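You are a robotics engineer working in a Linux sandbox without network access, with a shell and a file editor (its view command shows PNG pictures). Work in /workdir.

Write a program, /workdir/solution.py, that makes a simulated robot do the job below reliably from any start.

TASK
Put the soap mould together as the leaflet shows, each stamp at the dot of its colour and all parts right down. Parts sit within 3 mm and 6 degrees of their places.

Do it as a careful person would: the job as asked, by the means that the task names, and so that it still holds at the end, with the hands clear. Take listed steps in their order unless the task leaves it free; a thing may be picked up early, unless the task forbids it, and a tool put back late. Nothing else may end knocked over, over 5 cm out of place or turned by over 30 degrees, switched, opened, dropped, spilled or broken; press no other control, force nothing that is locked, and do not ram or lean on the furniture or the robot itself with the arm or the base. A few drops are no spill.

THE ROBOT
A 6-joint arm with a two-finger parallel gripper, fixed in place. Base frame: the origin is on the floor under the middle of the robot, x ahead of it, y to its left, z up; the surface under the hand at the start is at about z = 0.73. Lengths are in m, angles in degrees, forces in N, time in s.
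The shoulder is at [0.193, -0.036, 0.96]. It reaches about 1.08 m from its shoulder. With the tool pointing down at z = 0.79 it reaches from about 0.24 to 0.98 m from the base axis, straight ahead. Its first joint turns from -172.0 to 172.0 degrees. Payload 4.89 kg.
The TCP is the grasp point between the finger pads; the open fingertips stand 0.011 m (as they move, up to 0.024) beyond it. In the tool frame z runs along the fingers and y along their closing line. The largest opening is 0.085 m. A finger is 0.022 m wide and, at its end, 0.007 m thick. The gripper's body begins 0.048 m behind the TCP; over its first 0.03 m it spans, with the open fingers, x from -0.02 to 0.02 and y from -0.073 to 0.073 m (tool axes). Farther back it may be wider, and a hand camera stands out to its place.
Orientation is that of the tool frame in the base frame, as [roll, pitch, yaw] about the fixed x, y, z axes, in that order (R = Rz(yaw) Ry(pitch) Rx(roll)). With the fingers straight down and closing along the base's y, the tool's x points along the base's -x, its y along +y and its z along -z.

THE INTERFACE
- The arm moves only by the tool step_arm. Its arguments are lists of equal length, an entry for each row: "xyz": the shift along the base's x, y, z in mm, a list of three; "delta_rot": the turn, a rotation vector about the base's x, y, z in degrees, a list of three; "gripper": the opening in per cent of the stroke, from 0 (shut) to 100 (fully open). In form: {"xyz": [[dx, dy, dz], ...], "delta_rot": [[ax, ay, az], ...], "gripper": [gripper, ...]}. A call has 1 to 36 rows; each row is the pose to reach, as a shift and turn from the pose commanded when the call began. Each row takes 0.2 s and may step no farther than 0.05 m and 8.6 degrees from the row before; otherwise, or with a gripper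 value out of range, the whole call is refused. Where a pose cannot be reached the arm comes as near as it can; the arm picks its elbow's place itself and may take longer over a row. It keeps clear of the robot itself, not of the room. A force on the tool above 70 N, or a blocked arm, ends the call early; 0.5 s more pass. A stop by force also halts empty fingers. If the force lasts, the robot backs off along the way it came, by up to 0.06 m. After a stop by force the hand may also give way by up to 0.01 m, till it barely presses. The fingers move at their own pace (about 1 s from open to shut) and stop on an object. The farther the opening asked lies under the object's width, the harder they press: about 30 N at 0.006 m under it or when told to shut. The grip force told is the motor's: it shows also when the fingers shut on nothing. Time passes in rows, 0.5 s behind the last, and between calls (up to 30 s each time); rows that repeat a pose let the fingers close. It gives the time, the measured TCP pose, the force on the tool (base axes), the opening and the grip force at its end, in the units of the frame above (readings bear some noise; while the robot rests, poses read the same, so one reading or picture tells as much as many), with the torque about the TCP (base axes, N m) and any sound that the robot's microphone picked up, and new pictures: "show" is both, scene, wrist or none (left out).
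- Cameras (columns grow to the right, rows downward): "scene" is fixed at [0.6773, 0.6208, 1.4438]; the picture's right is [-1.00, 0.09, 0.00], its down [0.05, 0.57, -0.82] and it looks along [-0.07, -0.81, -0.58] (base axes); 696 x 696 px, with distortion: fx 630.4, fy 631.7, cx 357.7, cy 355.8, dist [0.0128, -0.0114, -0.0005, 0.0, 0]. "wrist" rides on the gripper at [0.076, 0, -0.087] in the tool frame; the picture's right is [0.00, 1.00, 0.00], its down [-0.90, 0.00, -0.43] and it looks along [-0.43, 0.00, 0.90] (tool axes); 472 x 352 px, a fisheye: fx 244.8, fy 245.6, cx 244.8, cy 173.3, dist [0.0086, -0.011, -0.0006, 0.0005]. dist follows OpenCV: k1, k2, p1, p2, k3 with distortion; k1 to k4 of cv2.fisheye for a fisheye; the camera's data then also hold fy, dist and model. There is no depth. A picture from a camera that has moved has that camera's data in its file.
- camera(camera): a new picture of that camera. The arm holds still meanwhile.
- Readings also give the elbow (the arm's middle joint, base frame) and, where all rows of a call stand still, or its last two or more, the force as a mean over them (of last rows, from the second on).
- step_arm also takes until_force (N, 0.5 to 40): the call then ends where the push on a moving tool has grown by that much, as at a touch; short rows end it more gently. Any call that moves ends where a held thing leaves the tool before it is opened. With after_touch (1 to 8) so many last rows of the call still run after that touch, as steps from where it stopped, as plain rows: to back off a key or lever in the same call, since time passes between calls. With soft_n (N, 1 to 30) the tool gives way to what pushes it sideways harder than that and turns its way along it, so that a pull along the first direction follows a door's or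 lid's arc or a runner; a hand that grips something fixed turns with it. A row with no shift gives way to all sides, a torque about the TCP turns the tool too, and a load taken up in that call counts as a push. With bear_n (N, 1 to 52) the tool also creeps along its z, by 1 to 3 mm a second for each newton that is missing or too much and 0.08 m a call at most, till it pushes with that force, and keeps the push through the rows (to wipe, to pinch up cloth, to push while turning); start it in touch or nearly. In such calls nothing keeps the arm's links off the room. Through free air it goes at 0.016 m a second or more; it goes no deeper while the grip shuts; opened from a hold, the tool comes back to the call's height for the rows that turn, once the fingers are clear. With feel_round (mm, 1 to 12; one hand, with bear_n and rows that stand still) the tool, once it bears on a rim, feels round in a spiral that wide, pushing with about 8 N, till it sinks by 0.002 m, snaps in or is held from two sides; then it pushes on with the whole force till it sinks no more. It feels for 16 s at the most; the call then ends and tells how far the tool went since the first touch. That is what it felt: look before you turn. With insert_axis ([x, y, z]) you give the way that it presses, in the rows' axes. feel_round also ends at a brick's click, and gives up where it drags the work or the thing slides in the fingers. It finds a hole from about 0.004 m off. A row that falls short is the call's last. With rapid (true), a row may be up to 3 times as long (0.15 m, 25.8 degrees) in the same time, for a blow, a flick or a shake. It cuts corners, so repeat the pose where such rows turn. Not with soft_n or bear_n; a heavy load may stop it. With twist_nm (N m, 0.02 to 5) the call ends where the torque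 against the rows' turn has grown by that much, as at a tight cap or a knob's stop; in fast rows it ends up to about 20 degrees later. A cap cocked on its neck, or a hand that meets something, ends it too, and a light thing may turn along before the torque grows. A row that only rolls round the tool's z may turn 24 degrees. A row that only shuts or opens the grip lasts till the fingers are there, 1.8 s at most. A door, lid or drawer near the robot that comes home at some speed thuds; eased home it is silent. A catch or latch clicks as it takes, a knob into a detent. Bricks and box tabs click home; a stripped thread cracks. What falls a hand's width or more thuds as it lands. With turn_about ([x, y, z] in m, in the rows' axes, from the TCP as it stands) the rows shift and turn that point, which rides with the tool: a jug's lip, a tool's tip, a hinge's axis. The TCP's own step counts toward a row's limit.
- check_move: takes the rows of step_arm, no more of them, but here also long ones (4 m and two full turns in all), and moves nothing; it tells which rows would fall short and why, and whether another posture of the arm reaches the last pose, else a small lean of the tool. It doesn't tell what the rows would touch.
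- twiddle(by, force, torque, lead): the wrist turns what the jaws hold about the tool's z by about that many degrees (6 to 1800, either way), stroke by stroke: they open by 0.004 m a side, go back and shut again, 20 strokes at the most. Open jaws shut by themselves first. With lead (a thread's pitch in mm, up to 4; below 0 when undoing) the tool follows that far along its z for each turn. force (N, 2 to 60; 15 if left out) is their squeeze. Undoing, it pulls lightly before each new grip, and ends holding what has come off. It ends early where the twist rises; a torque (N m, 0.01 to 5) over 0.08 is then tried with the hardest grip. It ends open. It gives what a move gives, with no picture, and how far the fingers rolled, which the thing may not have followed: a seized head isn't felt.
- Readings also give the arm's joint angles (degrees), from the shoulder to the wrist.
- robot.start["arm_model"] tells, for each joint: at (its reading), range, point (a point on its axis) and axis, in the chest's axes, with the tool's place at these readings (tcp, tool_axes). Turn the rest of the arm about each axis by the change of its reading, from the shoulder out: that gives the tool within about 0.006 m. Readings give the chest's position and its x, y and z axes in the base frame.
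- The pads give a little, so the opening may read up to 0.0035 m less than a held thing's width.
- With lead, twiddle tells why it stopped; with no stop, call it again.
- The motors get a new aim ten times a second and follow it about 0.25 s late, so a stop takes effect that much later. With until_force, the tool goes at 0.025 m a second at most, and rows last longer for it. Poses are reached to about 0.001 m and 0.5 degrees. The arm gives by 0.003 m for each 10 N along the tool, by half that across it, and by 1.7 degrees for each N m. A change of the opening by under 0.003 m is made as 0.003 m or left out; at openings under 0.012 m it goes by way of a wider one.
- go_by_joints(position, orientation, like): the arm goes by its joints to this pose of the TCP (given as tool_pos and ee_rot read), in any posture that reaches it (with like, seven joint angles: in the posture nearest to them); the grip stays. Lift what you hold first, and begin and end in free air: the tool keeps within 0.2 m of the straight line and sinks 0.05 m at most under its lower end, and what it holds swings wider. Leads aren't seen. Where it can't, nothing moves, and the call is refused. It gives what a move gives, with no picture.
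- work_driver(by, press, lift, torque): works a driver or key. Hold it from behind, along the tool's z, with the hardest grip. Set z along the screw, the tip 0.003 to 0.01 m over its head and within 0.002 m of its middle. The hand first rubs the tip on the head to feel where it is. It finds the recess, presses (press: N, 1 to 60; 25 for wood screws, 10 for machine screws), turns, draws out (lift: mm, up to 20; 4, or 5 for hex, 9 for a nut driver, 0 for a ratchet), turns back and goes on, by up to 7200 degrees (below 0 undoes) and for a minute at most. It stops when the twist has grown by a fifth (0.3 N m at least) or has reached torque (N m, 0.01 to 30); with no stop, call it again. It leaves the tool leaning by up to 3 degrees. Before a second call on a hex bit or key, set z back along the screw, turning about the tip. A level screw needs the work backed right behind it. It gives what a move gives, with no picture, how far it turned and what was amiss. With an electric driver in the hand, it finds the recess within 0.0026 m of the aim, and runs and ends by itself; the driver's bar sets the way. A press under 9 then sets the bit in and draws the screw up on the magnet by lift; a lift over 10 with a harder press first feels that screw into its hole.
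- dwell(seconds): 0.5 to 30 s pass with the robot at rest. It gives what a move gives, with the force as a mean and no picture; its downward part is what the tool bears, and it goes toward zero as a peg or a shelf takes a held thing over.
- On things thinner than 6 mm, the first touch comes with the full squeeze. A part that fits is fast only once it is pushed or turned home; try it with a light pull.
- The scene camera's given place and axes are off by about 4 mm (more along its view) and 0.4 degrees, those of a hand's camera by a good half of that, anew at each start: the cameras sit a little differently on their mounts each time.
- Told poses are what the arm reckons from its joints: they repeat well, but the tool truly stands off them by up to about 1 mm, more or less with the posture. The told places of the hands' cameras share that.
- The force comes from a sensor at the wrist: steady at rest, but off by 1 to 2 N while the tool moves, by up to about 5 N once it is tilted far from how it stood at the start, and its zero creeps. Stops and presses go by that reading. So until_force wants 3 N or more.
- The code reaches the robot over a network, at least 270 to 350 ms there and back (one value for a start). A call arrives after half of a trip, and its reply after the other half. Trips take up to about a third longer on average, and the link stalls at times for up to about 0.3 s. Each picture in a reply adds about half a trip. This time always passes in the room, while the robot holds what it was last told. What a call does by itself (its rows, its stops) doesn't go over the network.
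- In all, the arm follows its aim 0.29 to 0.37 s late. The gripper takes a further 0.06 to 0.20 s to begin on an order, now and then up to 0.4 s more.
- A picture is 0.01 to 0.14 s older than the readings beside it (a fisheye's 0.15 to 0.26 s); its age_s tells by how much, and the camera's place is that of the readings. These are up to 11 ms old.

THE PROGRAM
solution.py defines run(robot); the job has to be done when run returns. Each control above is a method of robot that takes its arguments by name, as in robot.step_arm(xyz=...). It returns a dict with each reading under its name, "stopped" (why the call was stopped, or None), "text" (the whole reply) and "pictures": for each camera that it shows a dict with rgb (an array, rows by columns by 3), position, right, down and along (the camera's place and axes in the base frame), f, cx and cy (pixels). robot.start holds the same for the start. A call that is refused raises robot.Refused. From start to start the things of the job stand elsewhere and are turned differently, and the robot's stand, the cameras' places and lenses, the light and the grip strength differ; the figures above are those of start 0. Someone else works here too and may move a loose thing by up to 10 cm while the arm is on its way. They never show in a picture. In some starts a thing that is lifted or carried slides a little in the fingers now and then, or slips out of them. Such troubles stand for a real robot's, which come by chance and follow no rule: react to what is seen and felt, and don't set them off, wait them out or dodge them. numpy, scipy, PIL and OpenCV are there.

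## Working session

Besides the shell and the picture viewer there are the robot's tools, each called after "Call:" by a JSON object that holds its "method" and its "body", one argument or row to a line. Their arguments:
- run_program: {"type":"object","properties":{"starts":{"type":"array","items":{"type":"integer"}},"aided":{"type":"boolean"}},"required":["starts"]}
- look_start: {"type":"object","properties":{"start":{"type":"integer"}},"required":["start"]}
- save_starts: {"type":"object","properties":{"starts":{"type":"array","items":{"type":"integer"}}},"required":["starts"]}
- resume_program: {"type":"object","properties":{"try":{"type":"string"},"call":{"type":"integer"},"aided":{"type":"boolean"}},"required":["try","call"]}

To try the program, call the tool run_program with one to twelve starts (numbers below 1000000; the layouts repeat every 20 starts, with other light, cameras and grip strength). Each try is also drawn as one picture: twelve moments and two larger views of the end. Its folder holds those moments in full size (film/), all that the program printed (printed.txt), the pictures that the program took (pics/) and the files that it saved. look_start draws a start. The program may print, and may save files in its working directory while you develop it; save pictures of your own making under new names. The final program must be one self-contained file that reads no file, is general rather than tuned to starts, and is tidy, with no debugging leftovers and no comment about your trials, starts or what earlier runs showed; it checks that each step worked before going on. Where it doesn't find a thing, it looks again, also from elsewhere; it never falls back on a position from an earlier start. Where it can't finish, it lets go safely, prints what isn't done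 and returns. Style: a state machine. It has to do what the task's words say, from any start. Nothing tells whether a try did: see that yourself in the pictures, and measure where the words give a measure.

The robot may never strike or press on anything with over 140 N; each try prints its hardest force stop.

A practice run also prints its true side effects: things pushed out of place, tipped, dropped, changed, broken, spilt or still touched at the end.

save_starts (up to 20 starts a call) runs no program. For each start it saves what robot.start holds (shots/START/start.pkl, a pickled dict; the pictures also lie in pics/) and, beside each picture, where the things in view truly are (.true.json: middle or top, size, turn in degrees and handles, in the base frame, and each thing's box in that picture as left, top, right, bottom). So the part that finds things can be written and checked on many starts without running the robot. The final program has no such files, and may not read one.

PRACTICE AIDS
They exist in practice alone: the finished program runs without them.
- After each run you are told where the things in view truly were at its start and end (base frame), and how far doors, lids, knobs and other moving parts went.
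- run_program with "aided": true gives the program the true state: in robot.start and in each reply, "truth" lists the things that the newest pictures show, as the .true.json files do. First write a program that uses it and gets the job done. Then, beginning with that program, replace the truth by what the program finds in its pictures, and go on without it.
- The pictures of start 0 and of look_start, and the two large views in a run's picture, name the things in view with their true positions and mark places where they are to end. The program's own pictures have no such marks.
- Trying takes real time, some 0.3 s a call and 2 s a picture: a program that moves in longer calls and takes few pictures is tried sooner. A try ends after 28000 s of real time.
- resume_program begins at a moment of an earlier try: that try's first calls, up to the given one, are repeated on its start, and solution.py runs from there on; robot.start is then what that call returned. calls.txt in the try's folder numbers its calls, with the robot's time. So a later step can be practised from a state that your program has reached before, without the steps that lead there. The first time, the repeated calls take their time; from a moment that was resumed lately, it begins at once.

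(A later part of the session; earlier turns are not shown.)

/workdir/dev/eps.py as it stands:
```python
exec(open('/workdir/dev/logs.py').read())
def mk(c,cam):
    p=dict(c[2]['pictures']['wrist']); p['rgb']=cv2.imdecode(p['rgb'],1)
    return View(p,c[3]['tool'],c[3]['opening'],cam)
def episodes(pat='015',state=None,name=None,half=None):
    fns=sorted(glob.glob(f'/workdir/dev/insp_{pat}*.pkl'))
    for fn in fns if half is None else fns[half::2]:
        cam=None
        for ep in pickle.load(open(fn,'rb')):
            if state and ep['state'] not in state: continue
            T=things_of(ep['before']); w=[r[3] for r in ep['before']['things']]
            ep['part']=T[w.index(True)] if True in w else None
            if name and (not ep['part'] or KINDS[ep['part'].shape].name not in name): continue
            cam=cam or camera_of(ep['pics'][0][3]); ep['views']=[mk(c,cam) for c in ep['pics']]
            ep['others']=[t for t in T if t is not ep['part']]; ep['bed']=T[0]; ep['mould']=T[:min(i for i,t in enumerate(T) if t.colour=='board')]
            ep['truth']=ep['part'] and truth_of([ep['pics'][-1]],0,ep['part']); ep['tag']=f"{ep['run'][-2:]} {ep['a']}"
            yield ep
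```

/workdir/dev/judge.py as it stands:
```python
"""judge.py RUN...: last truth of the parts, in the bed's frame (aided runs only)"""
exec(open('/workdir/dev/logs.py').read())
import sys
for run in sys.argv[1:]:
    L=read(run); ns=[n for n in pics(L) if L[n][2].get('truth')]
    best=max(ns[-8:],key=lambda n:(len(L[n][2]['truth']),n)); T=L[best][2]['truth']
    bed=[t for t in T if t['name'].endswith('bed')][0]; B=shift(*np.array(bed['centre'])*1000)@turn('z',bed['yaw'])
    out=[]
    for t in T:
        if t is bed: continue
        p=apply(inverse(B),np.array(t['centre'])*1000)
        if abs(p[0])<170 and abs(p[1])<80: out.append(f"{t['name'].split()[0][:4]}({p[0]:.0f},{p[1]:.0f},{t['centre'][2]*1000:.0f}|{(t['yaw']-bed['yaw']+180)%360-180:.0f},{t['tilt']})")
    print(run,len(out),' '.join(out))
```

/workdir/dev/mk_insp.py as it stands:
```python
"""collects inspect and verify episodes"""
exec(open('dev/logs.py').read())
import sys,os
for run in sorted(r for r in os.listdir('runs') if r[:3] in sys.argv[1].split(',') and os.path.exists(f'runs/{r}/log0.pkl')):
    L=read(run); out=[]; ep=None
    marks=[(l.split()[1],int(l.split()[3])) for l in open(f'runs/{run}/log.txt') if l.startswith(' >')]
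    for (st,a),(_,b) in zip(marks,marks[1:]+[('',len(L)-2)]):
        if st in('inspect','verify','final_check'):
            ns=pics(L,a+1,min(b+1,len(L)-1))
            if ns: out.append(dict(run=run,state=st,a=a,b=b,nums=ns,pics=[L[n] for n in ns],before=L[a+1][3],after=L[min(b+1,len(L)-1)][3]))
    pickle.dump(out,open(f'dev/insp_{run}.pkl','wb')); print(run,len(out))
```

View /workdir/dev/a.png

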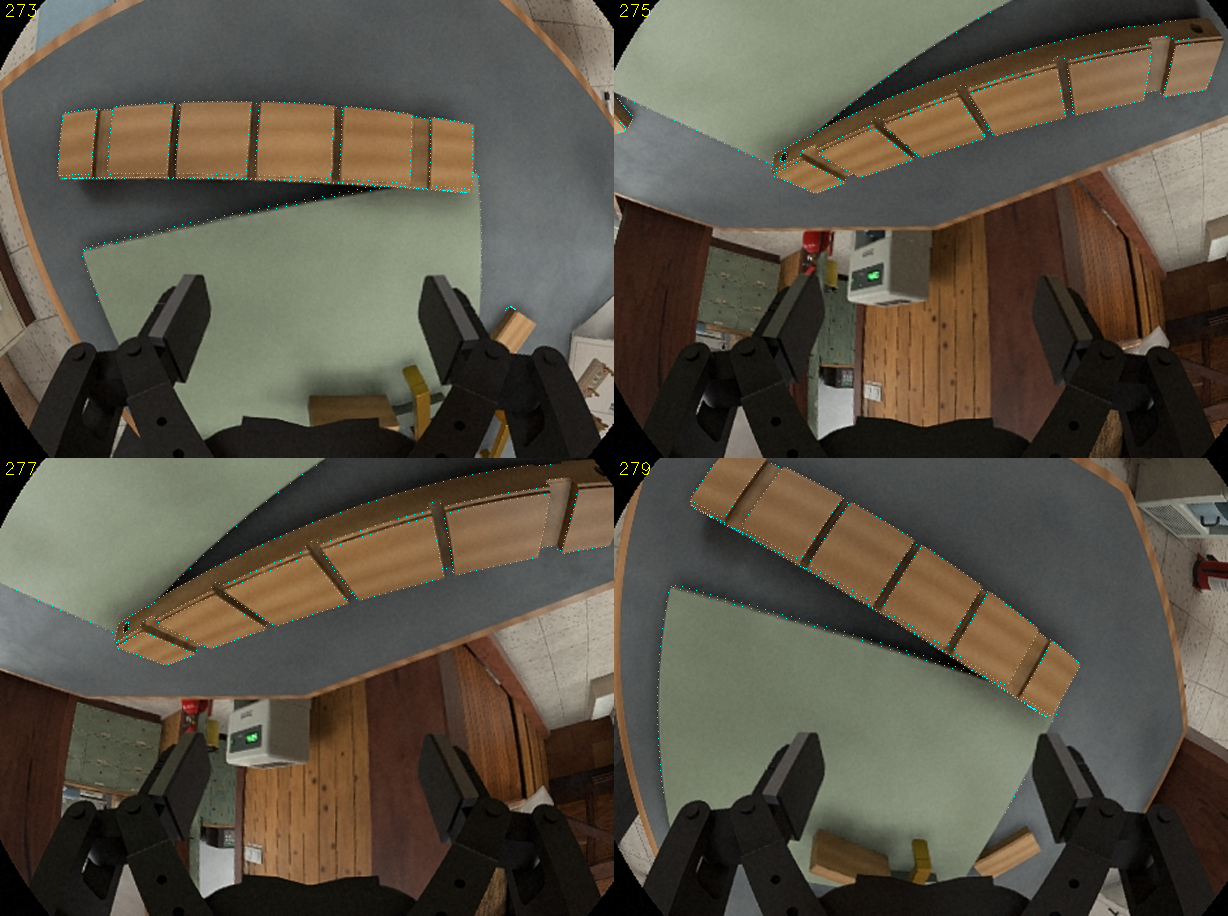

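```bash
cd /workdir; rm -f dev/insp_015_start35.pkl; timeout 500 python3 dev/fake.py 0 2>&1 | tail -5
```

```text
pick: the fingers did not close on the pin
lift: the part does not come up (force)
The mould is put together.
end calls 815 pics 298 t 1340 cpu 276 loose 0 setbacks 9 MB 275
```

Call:
{"method": "run_program", "body": {
  "starts": [66,51,52,53,63,55,57,69,59,58],
  "aided": true
}}

```text
start 66: the program ran to its end; ended at 1608 s after 690 calls; force stops 0; side effects: none; picture: runs/016_start66/film.png
truly, at the start (base frame, m): soap mould bed middle [0.721, -0.321, 0.741], turned -140.0 degrees; purple soap stamp middle [0.436, -0.623, 0.746], turned 80.0 degrees; green soap stamp middle [0.458, -0.408, 0.749], turned -45.0 degrees; yellow soap stamp middle [0.508, -0.458, 0.749], turned -45.0 degrees; pink soap stamp middle [0.311, -0.483, 0.744], turned 33.0 degrees; long mould wall middle [1.05, 0.01, 0.745], turned 116.0 degrees; short mould wall middle [1.006, -0.263, 0.736], turned 16.0 degrees; brass yoke middle [0.922, -0.205, 0.752], turned -45.0 degrees; long mould wall middle [0.957, -0.069, 0.764], turned -51.0 degrees; short mould wall middle [0.907, -0.142, 0.762], turned 22.0 degrees; brass yoke middle [0.895, -0.366, 0.746], turned 126.0 degrees; white divider middle [0.58, -0.502, 0.77], turned -135.0 degrees; white divider middle [0.534, -0.548, 0.77], turned -135.0 degrees; white divider middle [0.488, -0.594, 0.77], turned -135.0 degrees; red locking pin middle [0.648, -0.547, 0.777], turned -135.0 degrees; red locking pin middle [0.61, -0.585, 0.777], turned -135.0 degrees
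truly, at the end (base frame, m): soap mould bed middle [0.721, -0.321, 0.741], turned -140.0 degrees; purple soap stamp middle [0.776, -0.274, 0.754], turned 40.0 degrees; green soap stamp middle [0.74, -0.305, 0.754], turned 40.0 degrees; yellow soap stamp middle [0.703, -0.336, 0.754], turned 40.0 degrees; pink soap stamp middle [0.666, -0.366, 0.754], turned 40.0 degrees; long mould wall middle [0.745, -0.348, 0.769], turned 40.0 degrees; short mould wall middle [0.645, -0.384, 0.772], turned 40.0 degrees; brass yoke middle [0.645, -0.384, 0.786], turned -140.0 degrees; long mould wall middle [0.698, -0.293, 0.769], turned -140.0 degrees; short mould wall middle [0.799, -0.257, 0.772], turned 40.0 degrees; brass yoke middle [0.799, -0.257, 0.786], turned -140.0 degrees; white divider middle [0.684, -0.351, 0.78], turned -140.0 degrees; white divider middle [0.722, -0.321, 0.78], turned -140.0 degrees; white divider middle [0.759, -0.29, 0.78], turned -140.0 degrees; red locking pin middle [0.602, -0.372, 0.773], turned -134.0 degrees; red locking pin middle [0.649, -0.427, 0.774], turned -141.0 degrees
The mould is put together.
end calls 690 pics 231 t 1608 cpu 198 loose 0 setbacks 0 MB 308

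start 51: the program ran to its end; ended at 1512 s after 703 calls; force stops 0; side effects: none; picture: runs/016_start51/film.png
truly, at the start (base frame, m): soap mould bed middle [0.622, -0.229, 0.741], turned -134.0 degrees; purple soap stamp middle [0.275, -0.504, 0.743], turned 165.0 degrees; green soap stamp middle [0.342, -0.305, 0.749], turned -84.0 degrees; yellow soap stamp middle [0.393, -0.365, 0.749], turned -39.0 degrees; pink soap stamp middle [0.262, -0.408, 0.749], turned -39.0 degrees; long mould wall middle [0.874, 0.174, 0.745], turned 129.0 degrees; short mould wall middle [0.725, 0.053, 0.762], turned 31.0 degrees; brass yoke middle [0.707, 0.01, 0.758], turned -129.0 degrees; long mould wall middle [0.837, 0.059, 0.764], turned -39.0 degrees; short mould wall middle [0.909, -0.147, 0.75], turned -51.0 degrees; brass yoke middle [0.778, -0.26, 0.746], turned 2.0 degrees; white divider middle [0.469, -0.401, 0.77], turned -129.0 degrees; white divider middle [0.429, -0.451, 0.77], turned -129.0 degrees; white divider middle [0.388, -0.502, 0.77], turned -129.0 degrees; red locking pin middle [0.542, -0.438, 0.777], turned -129.0 degrees; red locking pin middle [0.508, -0.48, 0.777], turned -129.0 degrees
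truly, at the end (base frame, m): soap mould bed middle [0.622, -0.229, 0.741], turned -134.0 degrees; purple soap stamp middle [0.673, -0.177, 0.754], turned -135.0 degrees; green soap stamp middle [0.639, -0.212, 0.754], turned 45.0 degrees; yellow soap stamp middle [0.605, -0.246, 0.754], turned 45.0 degrees; pink soap stamp middle [0.572, -0.28, 0.754], turned 45.0 degrees; long mould wall middle [0.648, -0.254, 0.769], turned 46.0 degrees; short mould wall middle [0.692, -0.158, 0.772], turned 45.0 degrees; brass yoke middle [0.693, -0.157, 0.786], turned -135.0 degrees; long mould wall middle [0.597, -0.204, 0.769], turned -134.0 degrees; short mould wall middle [0.552, -0.301, 0.772], turned -135.0 degrees; brass yoke middle [0.553, -0.301, 0.786], turned 45.0 degrees; white divider middle [0.589, -0.264, 0.78], turned -135.0 degrees; white divider middle [0.623, -0.229, 0.78], turned -134.0 degrees; white divider middle [0.656, -0.195, 0.78], turned -134.0 degrees; red locking pin middle [0.51, -0.293, 0.773], turned -121.0 degrees; red locking pin middle [0.562, -0.343, 0.773], turned -118.0 degrees
lift: the green stamp slipped out of the fingers
inspect: the long wall has been moved
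The mould is put together.
end calls 703 pics 247 t 1512 cpu 145 loose 0 setbacks 2 MB 239

start 52: the program ran to its end; ended at 0 s after 0 calls; force stops 0; side effects: none; picture: runs/016_start52/film.png
truly, at the start (base frame, m): soap mould bed middle [0.68, -0.486, 0.741], turned -137.0 degrees; purple soap stamp middle [0.339, -0.619, 0.749], turned -70.0 degrees; green soap stamp middle [0.379, -0.497, 0.747], turned 45.0 degrees; yellow soap stamp middle [0.465, -0.575, 0.749], turned 134.0 degrees; pink soap stamp middle [0.27, -0.581, 0.74], turned 115.0 degrees; long mould wall middle [1.015, -0.138, 0.745], turned 117.0 degrees; short mould wall middle [0.872, -0.289, 0.762], turned -65.0 degrees; brass yoke middle [0.79, -0.225, 0.758], turned -157.0 degrees; long mould wall middle [0.899, -0.213, 0.764], turned -45.0 degrees; short mould wall middle [0.828, -0.385, 0.742], turned -135.0 degrees; brass yoke middle [0.683, -0.254, 0.746], turned 50.0 degrees; white divider middle [0.509, -0.643, 0.77], turned -135.0 degrees; white divider middle [0.463, -0.689, 0.77], turned -135.0 degrees; white divider middle [0.417, -0.735, 0.77], turned -135.0 degrees; red locking pin middle [0.577, -0.688, 0.777], turned -135.0 degrees; red locking pin middle [0.539, -0.727, 0.777], turned -135.0 degrees
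truly, at the end (base frame, m): soap mould bed middle [0.68, -0.486, 0.741], turned -137.0 degrees; purple soap stamp middle [0.339, -0.619, 0.749], turned -70.0 degrees; green soap stamp middle [0.379, -0.497, 0.747], turned 45.0 degrees; yellow soap stamp middle [0.465, -0.575, 0.749], turned 134.0 degrees; pink soap stamp middle [0.27, -0.581, 0.74], turned 115.0 degrees; long mould wall middle [1.015, -0.138, 0.745], turned 117.0 degrees; short mould wall middle [0.872, -0.289, 0.762], turned -65.0 degrees; brass yoke middle [0.79, -0.225, 0.758], turned -157.0 degrees; long mould wall middle [0.899, -0.213, 0.764], turned -45.0 degrees; short mould wall middle [0.828, -0.385, 0.742], turned -135.0 degrees; brass yoke middle [0.683, -0.254, 0.746], turned 50.0 degrees; white divider middle [0.509, -0.643, 0.77], turned -135.0 degrees; white divider middle [0.463, -0.689, 0.77], turned -135.0 degrees; white divider middle [0.417, -0.735, 0.77], turned -135.0 degrees; red locking pin middle [0.577, -0.688, 0.777], turned -135.0 degrees; red locking pin middle [0.539, -0.727, 0.777], turned -135.0 degrees
find_bed: no free way
Not done: all of it
end calls 0 pics 0 t 0 cpu 1 loose 0 setbacks 14 MB 135

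start 53: the program ran to its end; ended at 1697 s after 773 calls; force stops 0; side effects: none; picture: runs/016_start53/film.png
truly, at the start (base frame, m): soap mould bed middle [0.715, -0.304, 0.741], turned -137.0 degrees; purple soap stamp middle [0.334, -0.566, 0.74], turned -25.0 degrees; green soap stamp middle [0.382, -0.335, 0.74], turned 119.0 degrees; yellow soap stamp middle [0.469, -0.438, 0.749], turned -47.0 degrees; pink soap stamp middle [0.284, -0.486, 0.746], turned -5.0 degrees; long mould wall middle [1.032, 0.051, 0.738], turned 122.0 degrees; short mould wall middle [0.821, -0.009, 0.762], turned -135.0 degrees; brass yoke middle [0.801, -0.094, 0.752], turned 3.0 degrees; long mould wall middle [0.913, -0.017, 0.764], turned -45.0 degrees; short mould wall middle [0.942, -0.223, 0.757], turned -167.0 degrees; brass yoke middle [0.697, -0.107, 0.746], turned 132.0 degrees; white divider middle [0.54, -0.484, 0.77], turned -137.0 degrees; white divider middle [0.492, -0.528, 0.77], turned -137.0 degrees; white divider middle [0.445, -0.573, 0.77], turned -137.0 degrees; red locking pin middle [0.606, -0.531, 0.777], turned -137.0 degrees; red locking pin middle [0.567, -0.568, 0.777], turned -137.0 degrees
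truly, at the end (base frame, m): soap mould bed middle [0.715, -0.304, 0.741], turned -137.0 degrees; purple soap stamp middle [0.767, -0.255, 0.754], turned 43.0 degrees; green soap stamp middle [0.732, -0.288, 0.754], turned -137.0 degrees; yellow soap stamp middle [0.697, -0.321, 0.754], turned 44.0 degrees; pink soap stamp middle [0.663, -0.354, 0.754], turned 43.0 degrees; long mould wall middle [0.74, -0.33, 0.769], turned 43.0 degrees; short mould wall middle [0.788, -0.236, 0.772], turned -136.0 degrees; brass yoke middle [0.788, -0.235, 0.786], turned 44.0 degrees; long mould wall middle [0.69, -0.277, 0.769], turned -137.0 degrees; short mould wall middle [0.643, -0.372, 0.772], turned -137.0 degrees; brass yoke middle [0.642, -0.372, 0.786], turned 43.0 degrees; white divider middle [0.68, -0.336, 0.78], turned -136.0 degrees; white divider middle [0.716, -0.304, 0.78], turned -137.0 degrees; white divider middle [0.75, -0.27, 0.78], turned -137.0 degrees; red locking pin middle [0.78, -0.192, 0.773], turned -115.0 degrees; red locking pin middle [0.83, -0.245, 0.773], turned -123.0 degrees
lift: the purple stamp slipped out of the fingers
inspect: the long wall has been moved
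The mould is put together.
end calls 773 pics 275 t 1697 cpu 176 loose 0 setbacks 3 MB 240

start 63: the program ran to its end; ended at 2142 s after 996 calls; force stops 0; side effects: none; picture: runs/016_start63/film.png
truly, at the start (base frame, m): soap mould bed middle [0.735, -0.325, 0.741], turned -135.0 degrees; purple soap stamp middle [0.444, -0.512, 0.749], turned 23.0 degrees; green soap stamp middle [0.482, -0.31, 0.74], turned -52.0 degrees; yellow soap stamp middle [0.52, -0.414, 0.749], turned 25.0 degrees; pink soap stamp middle [0.392, -0.438, 0.749], turned -3.0 degrees; long mould wall middle [1.026, 0.026, 0.762], turned -20.0 degrees; short mould wall middle [0.741, -0.163, 0.75], turned -121.0 degrees; brass yoke middle [0.612, -0.256, 0.746], turned 168.0 degrees; long mould wall middle [0.966, -0.071, 0.764], turned -53.0 degrees; short mould wall middle [0.976, -0.298, 0.736], turned 28.0 degrees; brass yoke middle [0.904, -0.401, 0.746], turned 35.0 degrees; white divider middle [0.58, -0.502, 0.77], turned -135.0 degrees; white divider middle [0.534, -0.548, 0.77], turned -135.0 degrees; white divider middle [0.488, -0.594, 0.77], turned -135.0 degrees; red locking pin middle [0.648, -0.547, 0.777], turned -135.0 degrees; red locking pin middle [0.61, -0.585, 0.777], turned -135.0 degrees
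truly, at the end (base frame, m): soap mould bed middle [0.735, -0.325, 0.741], turned -135.0 degrees; purple soap stamp middle [0.786, -0.274, 0.754], turned 45.0 degrees; green soap stamp middle [0.752, -0.308, 0.754], turned 45.0 degrees; yellow soap stamp middle [0.718, -0.342, 0.754], turned -135.0 degrees; pink soap stamp middle [0.684, -0.376, 0.754], turned -135.0 degrees; long mould wall middle [0.761, -0.351, 0.769], turned 45.0 degrees; short mould wall middle [0.665, -0.396, 0.772], turned -135.0 degrees; brass yoke middle [0.806, -0.254, 0.786], turned -135.0 degrees; long mould wall middle [0.71, -0.3, 0.769], turned -135.0 degrees; short mould wall middle [0.806, -0.255, 0.772], turned 45.0 degrees; brass yoke middle [0.665, -0.396, 0.786], turned -135.0 degrees; white divider middle [0.702, -0.359, 0.78], turned -135.0 degrees; white divider middle [0.736, -0.325, 0.78], turned -135.0 degrees; white divider middle [0.77, -0.291, 0.78], turned -135.0 degrees; red locking pin middle [0.673, -0.438, 0.773], turned -140.0 degrees; red locking pin middle [0.797, -0.212, 0.773], turned -107.0 degrees
verify: the divider may not sit right
The mould is put together.
end calls 996 pics 308 t 2142 cpu 226 loose 0 setbacks 1 MB 275

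start 55: the program ran to its end; ended at 1724 s after 754 calls; force stops 0; side effects: none; picture: runs/016_start55/film.png
truly, at the start (base frame, m): soap mould bed middle [0.691, -0.361, 0.741], turned -140.0 degrees; purple soap stamp middle [0.326, -0.594, 0.743], turned -122.0 degrees; green soap stamp middle [0.396, -0.433, 0.749], turned -81.0 degrees; yellow soap stamp middle [0.473, -0.493, 0.749], turned -45.0 degrees; pink soap stamp middle [0.359, -0.507, 0.749], turned -45.0 degrees; long mould wall middle [0.986, -0.009, 0.761], turned 173.0 degrees; short mould wall middle [0.732, -0.182, 0.736], turned 176.0 degrees; brass yoke middle [0.964, -0.29, 0.746], turned 121.0 degrees; long mould wall middle [0.916, -0.102, 0.764], turned -45.0 degrees; short mould wall middle [0.896, -0.212, 0.762], turned -120.0 degrees; brass yoke middle [0.893, -0.394, 0.746], turned -9.0 degrees; white divider middle [0.545, -0.537, 0.77], turned -135.0 degrees; white divider middle [0.499, -0.583, 0.77], turned -135.0 degrees; white divider middle [0.453, -0.629, 0.77], turned -135.0 degrees; red locking pin middle [0.613, -0.582, 0.777], turned -135.0 degrees; red locking pin middle [0.574, -0.621, 0.777], turned -135.0 degrees
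truly, at the end (base frame, m): soap mould bed middle [0.691, -0.361, 0.741], turned -140.0 degrees; purple soap stamp middle [0.747, -0.315, 0.754], turned -140.0 degrees; green soap stamp middle [0.71, -0.347, 0.754], turned -140.0 degrees; yellow soap stamp middle [0.673, -0.377, 0.754], turned 40.0 degrees; pink soap stamp middle [0.636, -0.407, 0.754], turned 40.0 degrees; long mould wall middle [0.714, -0.389, 0.769], turned 40.0 degrees; short mould wall middle [0.769, -0.298, 0.772], turned 39.0 degrees; brass yoke middle [0.614, -0.425, 0.786], turned 40.0 degrees; long mould wall middle [0.668, -0.334, 0.769], turned -141.0 degrees; short mould wall middle [0.614, -0.425, 0.772], turned -141.0 degrees; brass yoke middle [0.769, -0.298, 0.786], turned 40.0 degrees; white divider middle [0.655, -0.392, 0.78], turned -141.0 degrees; white divider middle [0.691, -0.361, 0.78], turned -141.0 degrees; white divider middle [0.728, -0.331, 0.78], turned -140.0 degrees; red locking pin middle [0.618, -0.468, 0.773], turned -127.0 degrees; red locking pin middle [0.573, -0.413, 0.773], turned -149.0 degrees
pick: the purple stamp is not where it was
lift: the short wall slipped out of the fingers
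The mould is put together.
end calls 754 pics 257 t 1724 cpu 247 loose 0 setbacks 2 MB 263

start 57: the program ran to its end; ended at 1540 s after 690 calls; force stops 0; side effects: none; picture: runs/016_start57/film.png
truly, at the start (base frame, m): soap mould bed middle [0.57, -0.38, 0.741], turned -143.0 degrees; purple soap stamp middle [0.219, -0.631, 0.743], turned -152.0 degrees; green soap stamp middle [0.257, -0.441, 0.749], turned 133.0 degrees; yellow soap stamp middle [0.331, -0.494, 0.749], turned -45.0 degrees; pink soap stamp middle [0.163, -0.561, 0.746], turned -156.0 degrees; long mould wall middle [0.824, -0.083, 0.764], turned 137.0 degrees; short mould wall middle [0.713, -0.157, 0.762], turned 153.0 degrees; brass yoke middle [0.64, -0.121, 0.758], turned -136.0 degrees; long mould wall middle [0.775, -0.089, 0.764], turned -46.0 degrees; short mould wall middle [0.712, -0.27, 0.736], turned -128.0 degrees; brass yoke middle [0.761, -0.392, 0.746], turned 82.0 degrees; white divider middle [0.403, -0.537, 0.77], turned -135.0 degrees; white divider middle [0.357, -0.583, 0.77], turned -135.0 degrees; white divider middle [0.311, -0.629, 0.77], turned -135.0 degrees; red locking pin middle [0.471, -0.583, 0.777], turned -135.0 degrees; red locking pin middle [0.433, -0.621, 0.777], turned -135.0 degrees
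truly, at the end (base frame, m): soap mould bed middle [0.569, -0.38, 0.741], turned -143.0 degrees; purple soap stamp middle [0.627, -0.337, 0.754], turned -143.0 degrees; green soap stamp middle [0.588, -0.366, 0.754], turned -143.0 degrees; yellow soap stamp middle [0.55, -0.394, 0.754], turned 37.0 degrees; pink soap stamp middle [0.512, -0.424, 0.754], turned -143.0 degrees; long mould wall middle [0.591, -0.409, 0.769], turned 37.0 degrees; short mould wall middle [0.49, -0.44, 0.772], turned 37.0 degrees; brass yoke middle [0.649, -0.32, 0.786], turned -144.0 degrees; long mould wall middle [0.548, -0.352, 0.769], turned -143.0 degrees; short mould wall middle [0.649, -0.32, 0.772], turned 37.0 degrees; brass yoke middle [0.49, -0.441, 0.786], turned 37.0 degrees; white divider middle [0.531, -0.409, 0.78], turned -143.0 degrees; white divider middle [0.569, -0.38, 0.78], turned -143.0 degrees; white divider middle [0.607, -0.352, 0.78], turned -143.0 degrees; red locking pin middle [0.492, -0.484, 0.773], turned -118.0 degrees; red locking pin middle [0.689, -0.334, 0.773], turned -113.0 degrees
The mould is put together.
end calls 690 pics 229 t 1540 cpu 169 loose 0 setbacks 0 MB 225

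start 69: the program ran to its end; ended at 1858 s after 865 calls; force stops 0; side effects: none; picture: runs/016_start69/film.png
truly, at the start (base frame, m): soap mould bed middle [0.703, -0.357, 0.741], turned -133.0 degrees; purple soap stamp middle [0.408, -0.537, 0.749], turned -145.0 degrees; green soap stamp middle [0.422, -0.443, 0.749], turned -45.0 degrees; yellow soap stamp middle [0.521, -0.452, 0.749], turned -140.0 degrees; pink soap stamp middle [0.315, -0.555, 0.749], turned -102.0 degrees; long mould wall middle [1.025, -0.057, 0.752], turned -46.0 degrees; short mould wall middle [0.849, -0.106, 0.762], turned 38.0 degrees; brass yoke middle [0.645, -0.229, 0.746], turned 34.0 degrees; long mould wall middle [0.916, -0.102, 0.764], turned -45.0 degrees; short mould wall middle [0.855, -0.384, 0.75], turned 42.0 degrees; brass yoke middle [0.936, -0.311, 0.736], turned 61.0 degrees; white divider middle [0.545, -0.537, 0.77], turned -135.0 degrees; white divider middle [0.499, -0.583, 0.77], turned -135.0 degrees; white divider middle [0.453, -0.629, 0.77], turned -135.0 degrees; red locking pin middle [0.613, -0.582, 0.777], turned -135.0 degrees; red locking pin middle [0.574, -0.621, 0.777], turned -135.0 degrees
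truly, at the end (base frame, m): soap mould bed middle [0.703, -0.357, 0.741], turned -133.0 degrees; purple soap stamp middle [0.753, -0.305, 0.754], turned -134.0 degrees; green soap stamp middle [0.72, -0.34, 0.754], turned 47.0 degrees; yellow soap stamp middle [0.687, -0.374, 0.754], turned -133.0 degrees; pink soap stamp middle [0.653, -0.409, 0.754], turned -134.0 degrees; long mould wall middle [0.729, -0.382, 0.769], turned 47.0 degrees; short mould wall middle [0.634, -0.43, 0.772], turned 47.0 degrees; brass yoke middle [0.771, -0.285, 0.786], turned 46.0 degrees; long mould wall middle [0.677, -0.333, 0.769], turned -133.0 degrees; short mould wall middle [0.772, -0.284, 0.772], turned 47.0 degrees; brass yoke middle [0.634, -0.43, 0.786], turned -134.0 degrees; white divider middle [0.703, -0.357, 0.78], turned -133.0 degrees; white divider middle [0.67, -0.392, 0.78], turned -133.0 degrees; white divider middle [0.735, -0.322, 0.78], turned -133.0 degrees; red locking pin middle [0.814, -0.292, 0.773], turned -107.0 degrees; red locking pin middle [0.591, -0.422, 0.773], turned -128.0 degrees
carry: the purple stamp slipped out of the fingers
carry: the green stamp slipped out of the fingers
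inspect: the divider has been moved
The mould is put together.
end calls 865 pics 297 t 1858 cpu 253 loose 0 setbacks 3 MB 235

start 59: the program ran to its end; ended at 2641 s after 1171 calls; force stops 0; side effects: none; picture: runs/016_start59/film.png
truly, at the start (base frame, m): soap mould bed middle [0.735, -0.325, 0.741], turned -135.0 degrees; purple soap stamp middle [0.39, -0.588, 0.745], turned 161.0 degrees; green soap stamp middle [0.406, -0.451, 0.749], turned 145.0 degrees; yellow soap stamp middle [0.479, -0.402, 0.749], turned -15.0 degrees; pink soap stamp middle [0.314, -0.502, 0.746], turned 111.0 degrees; long mould wall middle [1.039, 0.035, 0.752], turned 150.0 degrees; short mould wall middle [0.831, -0.057, 0.762], turned 39.0 degrees; brass yoke middle [0.825, -0.096, 0.758], turned -137.0 degrees; long mould wall middle [0.961, -0.066, 0.764], turned -47.0 degrees; short mould wall middle [0.729, -0.185, 0.75], turned -81.0 degrees; brass yoke middle [1.014, -0.24, 0.736], turned -34.0 degrees; white divider middle [0.582, -0.51, 0.77], turned -136.0 degrees; white divider middle [0.536, -0.555, 0.77], turned -136.0 degrees; white divider middle [0.489, -0.6, 0.77], turned -136.0 degrees; red locking pin middle [0.65, -0.556, 0.777], turned -136.0 degrees; red locking pin middle [0.611, -0.594, 0.777], turned -136.0 degrees
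truly, at the end (base frame, m): soap mould bed middle [0.735, -0.325, 0.741], turned -135.0 degrees; purple soap stamp middle [0.786, -0.274, 0.754], turned -135.0 degrees; green soap stamp middle [0.752, -0.309, 0.754], turned -135.0 degrees; yellow soap stamp middle [0.718, -0.342, 0.754], turned -135.0 degrees; long mould wall middle [0.761, -0.351, 0.769], turned 45.0 degrees; short mould wall middle [0.806, -0.255, 0.772], turned 44.0 degrees; brass yoke middle [0.815, -0.106, 0.748], turned -122.0 degrees; long mould wall middle [0.71, -0.3, 0.769], turned -135.0 degrees; white divider middle [0.701, -0.36, 0.78], turned -136.0 degrees; white divider middle [0.735, -0.326, 0.78], turned -136.0 degrees; white divider middle [0.769, -0.291, 0.78], turned -135.0 degrees; red locking pin middle [0.673, -0.439, 0.773], turned -136.0 degrees; red locking pin middle [0.849, -0.264, 0.773], turned -107.0 degrees; red locking pin middle [0.798, -0.212, 0.773], turned -97.0 degrees; wall board middle [0.935, -0.09, 0.742], turned -137.0 degrees
carry: the green stamp slipped out of the fingers
pick: the green stamp is not where it was
verify: the divider may not sit right
lift: the yoke slipped out of the fingers
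inspect: no way to take the yoke
Not done: yoke
end calls 1171 pics 456 t 2641 cpu 430 loose 1 setbacks 18 MB 215

start 58: the program ran to its end; ended at 1820 s after 787 calls; force stops 0; side effects: none; picture: runs/016_start58/film.png
truly, at the start (base frame, m): soap mould bed middle [0.764, -0.375, 0.741], turned -135.0 degrees; purple soap stamp middle [0.433, -0.666, 0.737], turned 95.0 degrees; green soap stamp middle [0.433, -0.465, 0.749], turned -72.0 degrees; yellow soap stamp middle [0.502, -0.525, 0.749], turned 151.0 degrees; pink soap stamp middle [0.404, -0.564, 0.749], turned 162.0 degrees; long mould wall middle [1.073, 0.015, 0.76], turned -87.0 degrees; short mould wall middle [0.891, -0.072, 0.762], turned 42.0 degrees; brass yoke middle [0.898, -0.152, 0.758], turned 52.0 degrees; long mould wall middle [0.986, -0.103, 0.764], turned -45.0 degrees; short mould wall middle [1.056, -0.266, 0.75], turned -59.0 degrees; brass yoke middle [0.788, -0.169, 0.752], turned 166.0 degrees; white divider middle [0.615, -0.537, 0.77], turned -135.0 degrees; white divider middle [0.569, -0.583, 0.77], turned -135.0 degrees; white divider middle [0.523, -0.629, 0.77], turned -135.0 degrees; red locking pin middle [0.683, -0.583, 0.777], turned -135.0 degrees; red locking pin middle [0.645, -0.621, 0.777], turned -135.0 degrees
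truly, at the end (base frame, m): soap mould bed middle [0.764, -0.375, 0.741], turned -135.0 degrees; purple soap stamp middle [0.815, -0.324, 0.754], turned 45.0 degrees; green soap stamp middle [0.781, -0.358, 0.754], turned 45.0 degrees; yellow soap stamp middle [0.747, -0.392, 0.754], turned -135.0 degrees; pink soap stamp middle [0.713, -0.425, 0.754], turned -135.0 degrees; long mould wall middle [0.789, -0.4, 0.769], turned 45.0 degrees; short mould wall middle [0.832, -0.3, 0.799], turned 47.0 degrees; brass yoke middle [0.898, -0.152, 0.758], turned 52.0 degrees; long mould wall middle [0.739, -0.349, 0.769], turned -135.0 degrees; short mould wall middle [0.694, -0.445, 0.772], turned -136.0 degrees; brass yoke middle [0.788, -0.169, 0.752], turned 166.0 degrees; white divider middle [0.615, -0.537, 0.77], turned -135.0 degrees; white divider middle [0.569, -0.583, 0.77], turned -135.0 degrees; red locking pin middle [0.877, -0.313, 0.773], turned -109.0 degrees; red locking pin middle [0.827, -0.261, 0.773], turned -104.0 degrees; red locking pin middle [0.702, -0.488, 0.773], turned -123.0 degrees
pick: the pink stamp is not where it was
carry: touched something on the way down (stopped in row 5: the force on the tool changed by as much as was as
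insert: the bed is not where it was
verify: the short wall may not sit right
inspect: the short wall is not where it was
choose: no short wall is in sight
Not done: short wall, divider, divider, divider, yoke, yoke
end calls 787 pics 298 t 1820 cpu 230 loose 5 setbacks 15 MB 306
```

```bash
cd /workdir; python3 dev/judge.py 016_start{66,51,53,63,55,57,69} | cut -c1-200; head -5 runs/016_start52/log.txt | cut -c1-220; cat dev/st.sh
```

```text
016_start66 15 purp(-72,-1,754|-180,0) gree(-25,-0,754|-180,0) yell(23,-0,754|-180,0) pink(71,-1,754|-180,0) long(-1,36,769|-180,0) shor(99,-1,772|-180,0) bras(99,-1,786|0,0) long(-0,-36,769|0,0) shor
016_start51 15 purp(-73,1,754|-1,0) gree(-24,0,754|179,0) yell(24,-0,754|179,0) pink(71,-1,754|179,0) long(-0,36,769|-180,0) shor(-100,1,772|179,0) bras(-101,1,786|-1,0) long(-1,-35,769|0,0) shor(100,
016_start53 15 purp(-71,-0,754|-180,0) gree(-23,-0,754|0,0) yell(25,0,754|-179,0) pink(72,1,754|-180,0) long(-1,36,769|-180,0) shor(-100,0,772|1,0) bras(-100,-1,786|-179,0) long(-0,-37,769|0,0) shor(9
016_start63 15 purp(-72,0,754|-180,0) gree(-24,0,754|-180,0) yell(24,-0,754|0,0) pink(72,-0,754|0,0) long(0,37,769|-180,0) shor(100,1,772|0,0) bras(-100,0,786|0,0) long(0,-35,769|0,0) shor(-100,1,772|
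016_start55 15 purp(-72,1,754|0,0) gree(-24,1,754|0,0) yell(24,1,754|-180,0) pink(72,-0,754|-180,0) long(0,36,769|-180,0) shor(-100,2,772|179,0) bras(100,-0,786|-180,0) long(0,-35,769|-1,0) shor(100,-
016_start57 15 purp(-72,1,754|0,0) gree(-24,0,754|0,0) yell(24,-0,754|-180,0) pink(72,1,754|0,0) long(-0,36,769|-180,0) shor(99,0,772|-180,0) bras(-100,0,786|-1,0) long(-0,-35,769|0,0) shor(-100,0,772
016_start69 15 purp(-72,1,754|-1,0) gree(-24,1,754|-180,0) yell(23,-0,754|0,0) pink(72,-1,754|-1,0) long(1,36,769|-180,0) shor(100,-1,772|-180,0) bras(-99,1,786|179,0) long(0,-35,769|0,0) shor(-100,1,
 > find_bed call 0 pic 0 t 0 cpu 1 
   route [  16.  -452.  1040.3] [ 367.7 -367.7 1080. ] 10 25.0 56 0 [ 0 49] [0 1 2] [-113.   -6.  111.  105.   90. -113.  -71.  -15.  120.  125.   80.  -25.]
find_bed: no free way
 > recover call 0 pic 0 t 0 cpu 1 
 > find_bed call 0 pic 0 t 0 cpu 1 
#!/bin/bash
# compact view of a log: states on one line per part.  st.sh RUN [width] [grep]
grep -v '^    [a-z]' runs/$1/log.txt | sed -E 's/(\.[0-9][0-9])[0-9]+/\1/g; s/-0\. /0 /g; s/-0\.\]/0]/g; s/ 0\.\]/ 0]/g; s/\. / /g; s/\b0\./\./g; s/stopped in row ([0-9]+):.*/row\1/' | awk '/^ > /{ if($2=="choose"){printf "\n"}; printf "[%s %s]", substr($2,1,4), $4; if($2=="inspect"){printf "%s %s",$11,substr($12,1,1)}; next} {sub(/^ +/,""); gsub(/ +/," "); printf " %s", $0}' | sed 's/\[ /[/g; s/ \]/]/g' | grep -E "${3:-.}" | cut -c1-${2:-900}; echo
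```

```bash
cd /workdir && awk '/> pick.*short wall/{f=1} f' runs/016_start58/log.txt | cut -c1-150 | head -150
```

```text
 > pick call 409 pic 148 t 900 cpu 119 short wall
   near [0.67 0.87]
   near [0.36 0.84]
   grip 12.0 12.0 [ 0.2 -0.2  0.4  0.2 -0.2 -0.2]
 > lift call 416 pic 150 t 922 cpu 119 short wall
 > carry call 418 pic 150 t 925 cpu 119 short wall
 > set_down call 421 pic 151 t 934 cpu 119 short wall
   down -0.6
 > inspect call 426 pic 152 t 943 cpu 119 short wall
   inspect 0.86 [ 605. -324.  749.] [-0.  0.  1.]
   plan 0.1 seat lean [0. 0.] 
 > pick call 432 pic 154 t 953 cpu 120 short wall
   near [0.91 0.94]
   near [0.7  0.83]
   grip 12.0 12.0 [-0.3  0.1 -0.1  0.1  0.2 -0.4]
 > lift call 439 pic 156 t 969 cpu 121 short wall
 > carry call 441 pic 156 t 973 cpu 121 short wall
 > line_up call 443 pic 157 t 976 cpu 121 short wall
   bed 0.71 [ 0.   1.3 -0.2]
   bed 0.71 [-0.  -0.4 -0. ]
 > insert call 447 pic 159 t 980 cpu 121 short wall
   in -1.7 [0.2 1.7 0. ]
 > verify call 452 pic 159 t 997 cpu 121 short wall
   bed 0.68 [ 0.3  0.2 -0. ]
   sits 0.7 [ 0.38 -0.    0.16] rival 0.81 [ 1.16 -0.53  0.58] col 0.9
 > choose call 459 pic 162 t 1007 cpu 123 
   costs [9.4]
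 > inspect call 459 pic 162 t 1007 cpu 128 short wall
   inspect 0.51 [882. -63. 748.] [ 0. -1. -0.]
   plan 7.2 TABLE lean [45. 45.] 
 > pick call 467 pic 166 t 1031 cpu 134 short wall
   near [0.65 0.96]
   near [0.58 0.97]
   grip 12.0 12.0 [-0.1  0.5 -0.1  0.5 -0.3 -0.2]
 > lift call 475 pic 168 t 1055 cpu 134 short wall
 > carry call 477 pic 168 t 1059 cpu 134 short wall
carry: touched something on the way down (stopped in row 5: the force on the tool changed by as much as was asked; the commanded pose now lies on the 
 > recover call 480 pic 169 t 1070 cpu 134 short wall
 > carry call 481 pic 169 t 1071 cpu 134 short wall
carry: touched something on the way down (stopped in row 5: the force on the tool changed by as much as was asked; the commanded pose now lies on the 
 > recover call 484 pic 170 t 1082 cpu 139 short wall
 > carry call 485 pic 170 t 1084 cpu 139 short wall
carry: touched something on the way down (stopped in row 5: the force on the tool changed by as much as was asked; the commanded pose now lies on the 
 > recover call 488 pic 171 t 1094 cpu 143 short wall
 > carry call 489 pic 171 t 1095 cpu 143 short wall
carry: touched something on the way down (stopped in row 5: the force on the tool changed by as much as was asked; the commanded pose now lies on the 
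 > recover call 492 pic 172 t 1105 cpu 147 short wall
 > carry call 493 pic 172 t 1106 cpu 147 short wall
carry: touched something on the way down (stopped in row 5: the force on the tool changed by as much as was asked; the commanded pose now lies on the 
 > recover call 496 pic 173 t 1117 cpu 152 short wall
 > survey call 500 pic 173 t 1123 cpu 152 short wall
   bed 0.66 [-0.  -0.7  0.1]
    short wall wood 305 0.52 credit 0.67 fresh 0.5 [ 601.53 -310.47  762.82] [ 0.  1. -0.] 5
   found 2 17
 > choose call 525 pic 185 t 1172 cpu 158 
   costs [8.1]
 > inspect call 525 pic 185 t 1172 cpu 165 short wall
   inspect 0.74 [ 602. -313.  762.] [-0. -1.  0.]
   plan 7.8 seat lean [60. 30.] 
 > pick call 533 pic 189 t 1196 cpu 173 short wall
   near [0.52 0.98]
   near [0.48 0.89]
   grip 12.0 12.0 [-0.5  0.2  0.2  0.5 -0.  -0.2]
 > lift call 542 pic 191 t 1229 cpu 173 short wall
 > carry call 544 pic 191 t 1232 cpu 173 short wall
 > line_up call 546 pic 192 t 1240 cpu 174 short wall
   HELD 2.3 [ 0.1  0.   0.3  0.  -0.8  0. ]
   bed 0.68 [-0.3 -0.8 -0.1]
   bed 0.64 [ 0.2 -0.3 -0.1]
 > insert call 550 pic 194 t 1245 cpu 175 short wall
   bed 0.66 [-0.1  0.   0. ]
   in 39.0 [ 0.2 -0.5  0. ]
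   bed 0.67 [0.  0.2 0. ]
   in 37.5 [-0.1  0.3 -0.4]
   held -0.3 [-0.6  0.  -1.   0.   4.5 -0. ]
   bed 0.68 [-0.2 -0.2 -0. ]
   in 36.0 [ 0.1 -0.3  0. ]
   HELD 1.1 [ 0.3 -0.   0.5 -0.   0.8 -0. ]
   bed 0.37 [ 0.3  0.  -0.6]
insert: the bed is not where it was
 > refind_bed call 562 pic 198 t 1288 cpu 177 short wall
   bed 0.75 [0.4 1.3 0.1]
 > carry call 567 pic 200 t 1298 cpu 177 short wall
 > line_up call 569 pic 201 t 1304 cpu 178 short wall
   bed 0.7 [-0.2 -0.9 -0.1]
   bed 0.66 [-0.2 -0.5 -0. ]
 > insert call 573 pic 203 t 1310 cpu 178 short wall
   bed 0.66 [0.2 0.2 0. ]
   in 35.3 [0.2 0.2 0.1]
   held -1.3 [ 0.5  0.   0.8  0.  -0.1  0. ]
   bed 0.71 [-0.2  0.2  0. ]
   in 34.4 [-0.5 -0.2 -0.4]
   HELD 0.3 [ 0.5 -0.   0.8  0.   0.  -0. ]
   bed 0.65 [ 0.3 -0.5 -0. ]
   in 32.6 [-0.5  0.4  0. ]
   bed 0.66 [-0.4  0.2 -0. ]
   in 32.3 [0.1 0.5 0. ]
   bed 0.64 [0.1 0.2 0. ]
   in 31.1 [ 0.2  2.4 -0. ]
   bed 0.68 [0.1 0.4 0.1]
   in 30.4 [-0.2  2.6  0. ]
   HELD 0.1 [ 0.4  0.   0.7  0.   0.1 -0. ]
   bed 0.64 [ 0.1 -0.3 -0. ]
   in 29.5 [-0.2  2.6  0. ]
   bed 0.69 [ 0.1 -0.1 -0.1]
   in 28.9 [0.1 1.8 0.3]
   bed 0.64 [ 0.1 -0.1 -0. ]
   in 29.8 [ 1.1 -2.8 -0.2]
   bed 0.68 [-0.4  0.2  0. ]
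   in 29.1 [-0.8 -1.8  0.2]
   bed 0.59 [ 0.1 -0.2  0. ]
   in 29.1 [-0.1 -2.1 -0.2]
   bed 0.55 [-0.2  0.3 -0.1]
   in 28.0 [-0.1 -2.8 -0. ]
   bed 0.64 [ 0.4 -0.3  0.1]
   in 28.1 [-3.   0.7 -0.1]
   bed 0.58 [-0.3 -0.3  0.1]
   in 26.8 [-1.2  0.4  0.3]
   bed 0.51 [ 0.2  0.3 -0.1]
   in 26.1 [-1.4 -0.4  0.1]
   bed 0.51 [-0.4 -0.3  0. ]
   in 25.7 [-1.4  0.1  0.1]
 > verify call 626 pic 219 t 1477 cpu 186 short wall
   bed 0.65 [0.2 0.4 0.1]
   sits 0.23 [ 0.19 -0.    0.09] rival 0.38 [ 1.51 15.97  0.71] col 0.97
verify: the short wall may not sit right
 > inspect call 632 pic 222 t 1487 cpu 188 short wall
   bed 0.7 [0.1 0.5 0. ]
   sits 0.22 [ 0.06 -0.    0.07] rival 0.28 [0.43 8.31 0.5 ] col 0.8
   POOR 0.23
    short wall wood 473 0.18 credit 0.13 fresh 0.1 [ 830.77 -659.97  768.68] [-0.44  0.31  0.84] 2
    short wall wood 287 0.29 credit 0.61 fresh 0.24 [ 832.53 -299.67  799.03] [0.04 0.49 0.87] 4
    short wall wood 287 0.36 credit 0.14 fresh 0.28 [ 830.52 -301.46  796.68] [-0.16  0.98  0.08] 4
    short wall wood 55 0.19 credit 0.0 fresh 0.13 [ 787.84 -153.47  748.75] [ 0.28 -0.15  0.95] 4
    short wall wood 55 0.16 credit 0.0 fresh 0.13 [ 787.82 -153.42  748.68] [-0.28  0.15  0.95] 4
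    short wall wood 20 0.24 credit 0.15 fresh 0.15 [ 845.25 -318.98  759.7 ] [0.49 0.75 0.44] 4
    short wall wood 20 0.26 credit 0.04 fresh 0.14 [ 833.22 -326.48  784.64] [-0.7  -0.58  0.42] 4
    short wall wood 20 0.26 credit 0.13 fresh 0.24 [ 839.61 -315.89  769.37] [ 0.31 -0.89  0.33] 4
   inspect 0.17 [ 833. -306.  775.] [-0. -0.  1.]
   sits 0.24 [ 0.04 -0.    0.02] rival 0.34 [3.3  3.47 8.17] col 0.68
inspect: the short wall is not where it was
 > recover call 640 pic 226 t 1500 cpu 192 
 > survey call 640 pic 226 t 1500 cpu 192 
   bed 0.62 [0.4 0.7 0.1]
    short wall wood 31 0.18 credit 0.2 fresh 0.1 [ 838.03 -296.78  799.41] [-0.31 -0.46  0.83] 5
    short wall wood 31 0.17 credit 0.22 fresh 0.09 [ 837.12 -296.45  800.59] [-0.32 -0.48  0.82] 5
    short wall wood 31 0.14 credit 0.21 fresh 0.09 [ 836.94 -296.69  800.05] [0.29 0.47 0.83] 5
   found 2 16
 > choose call 665 pic 238 t 1556 cpu 198 
choose: no short wall is in sight
```

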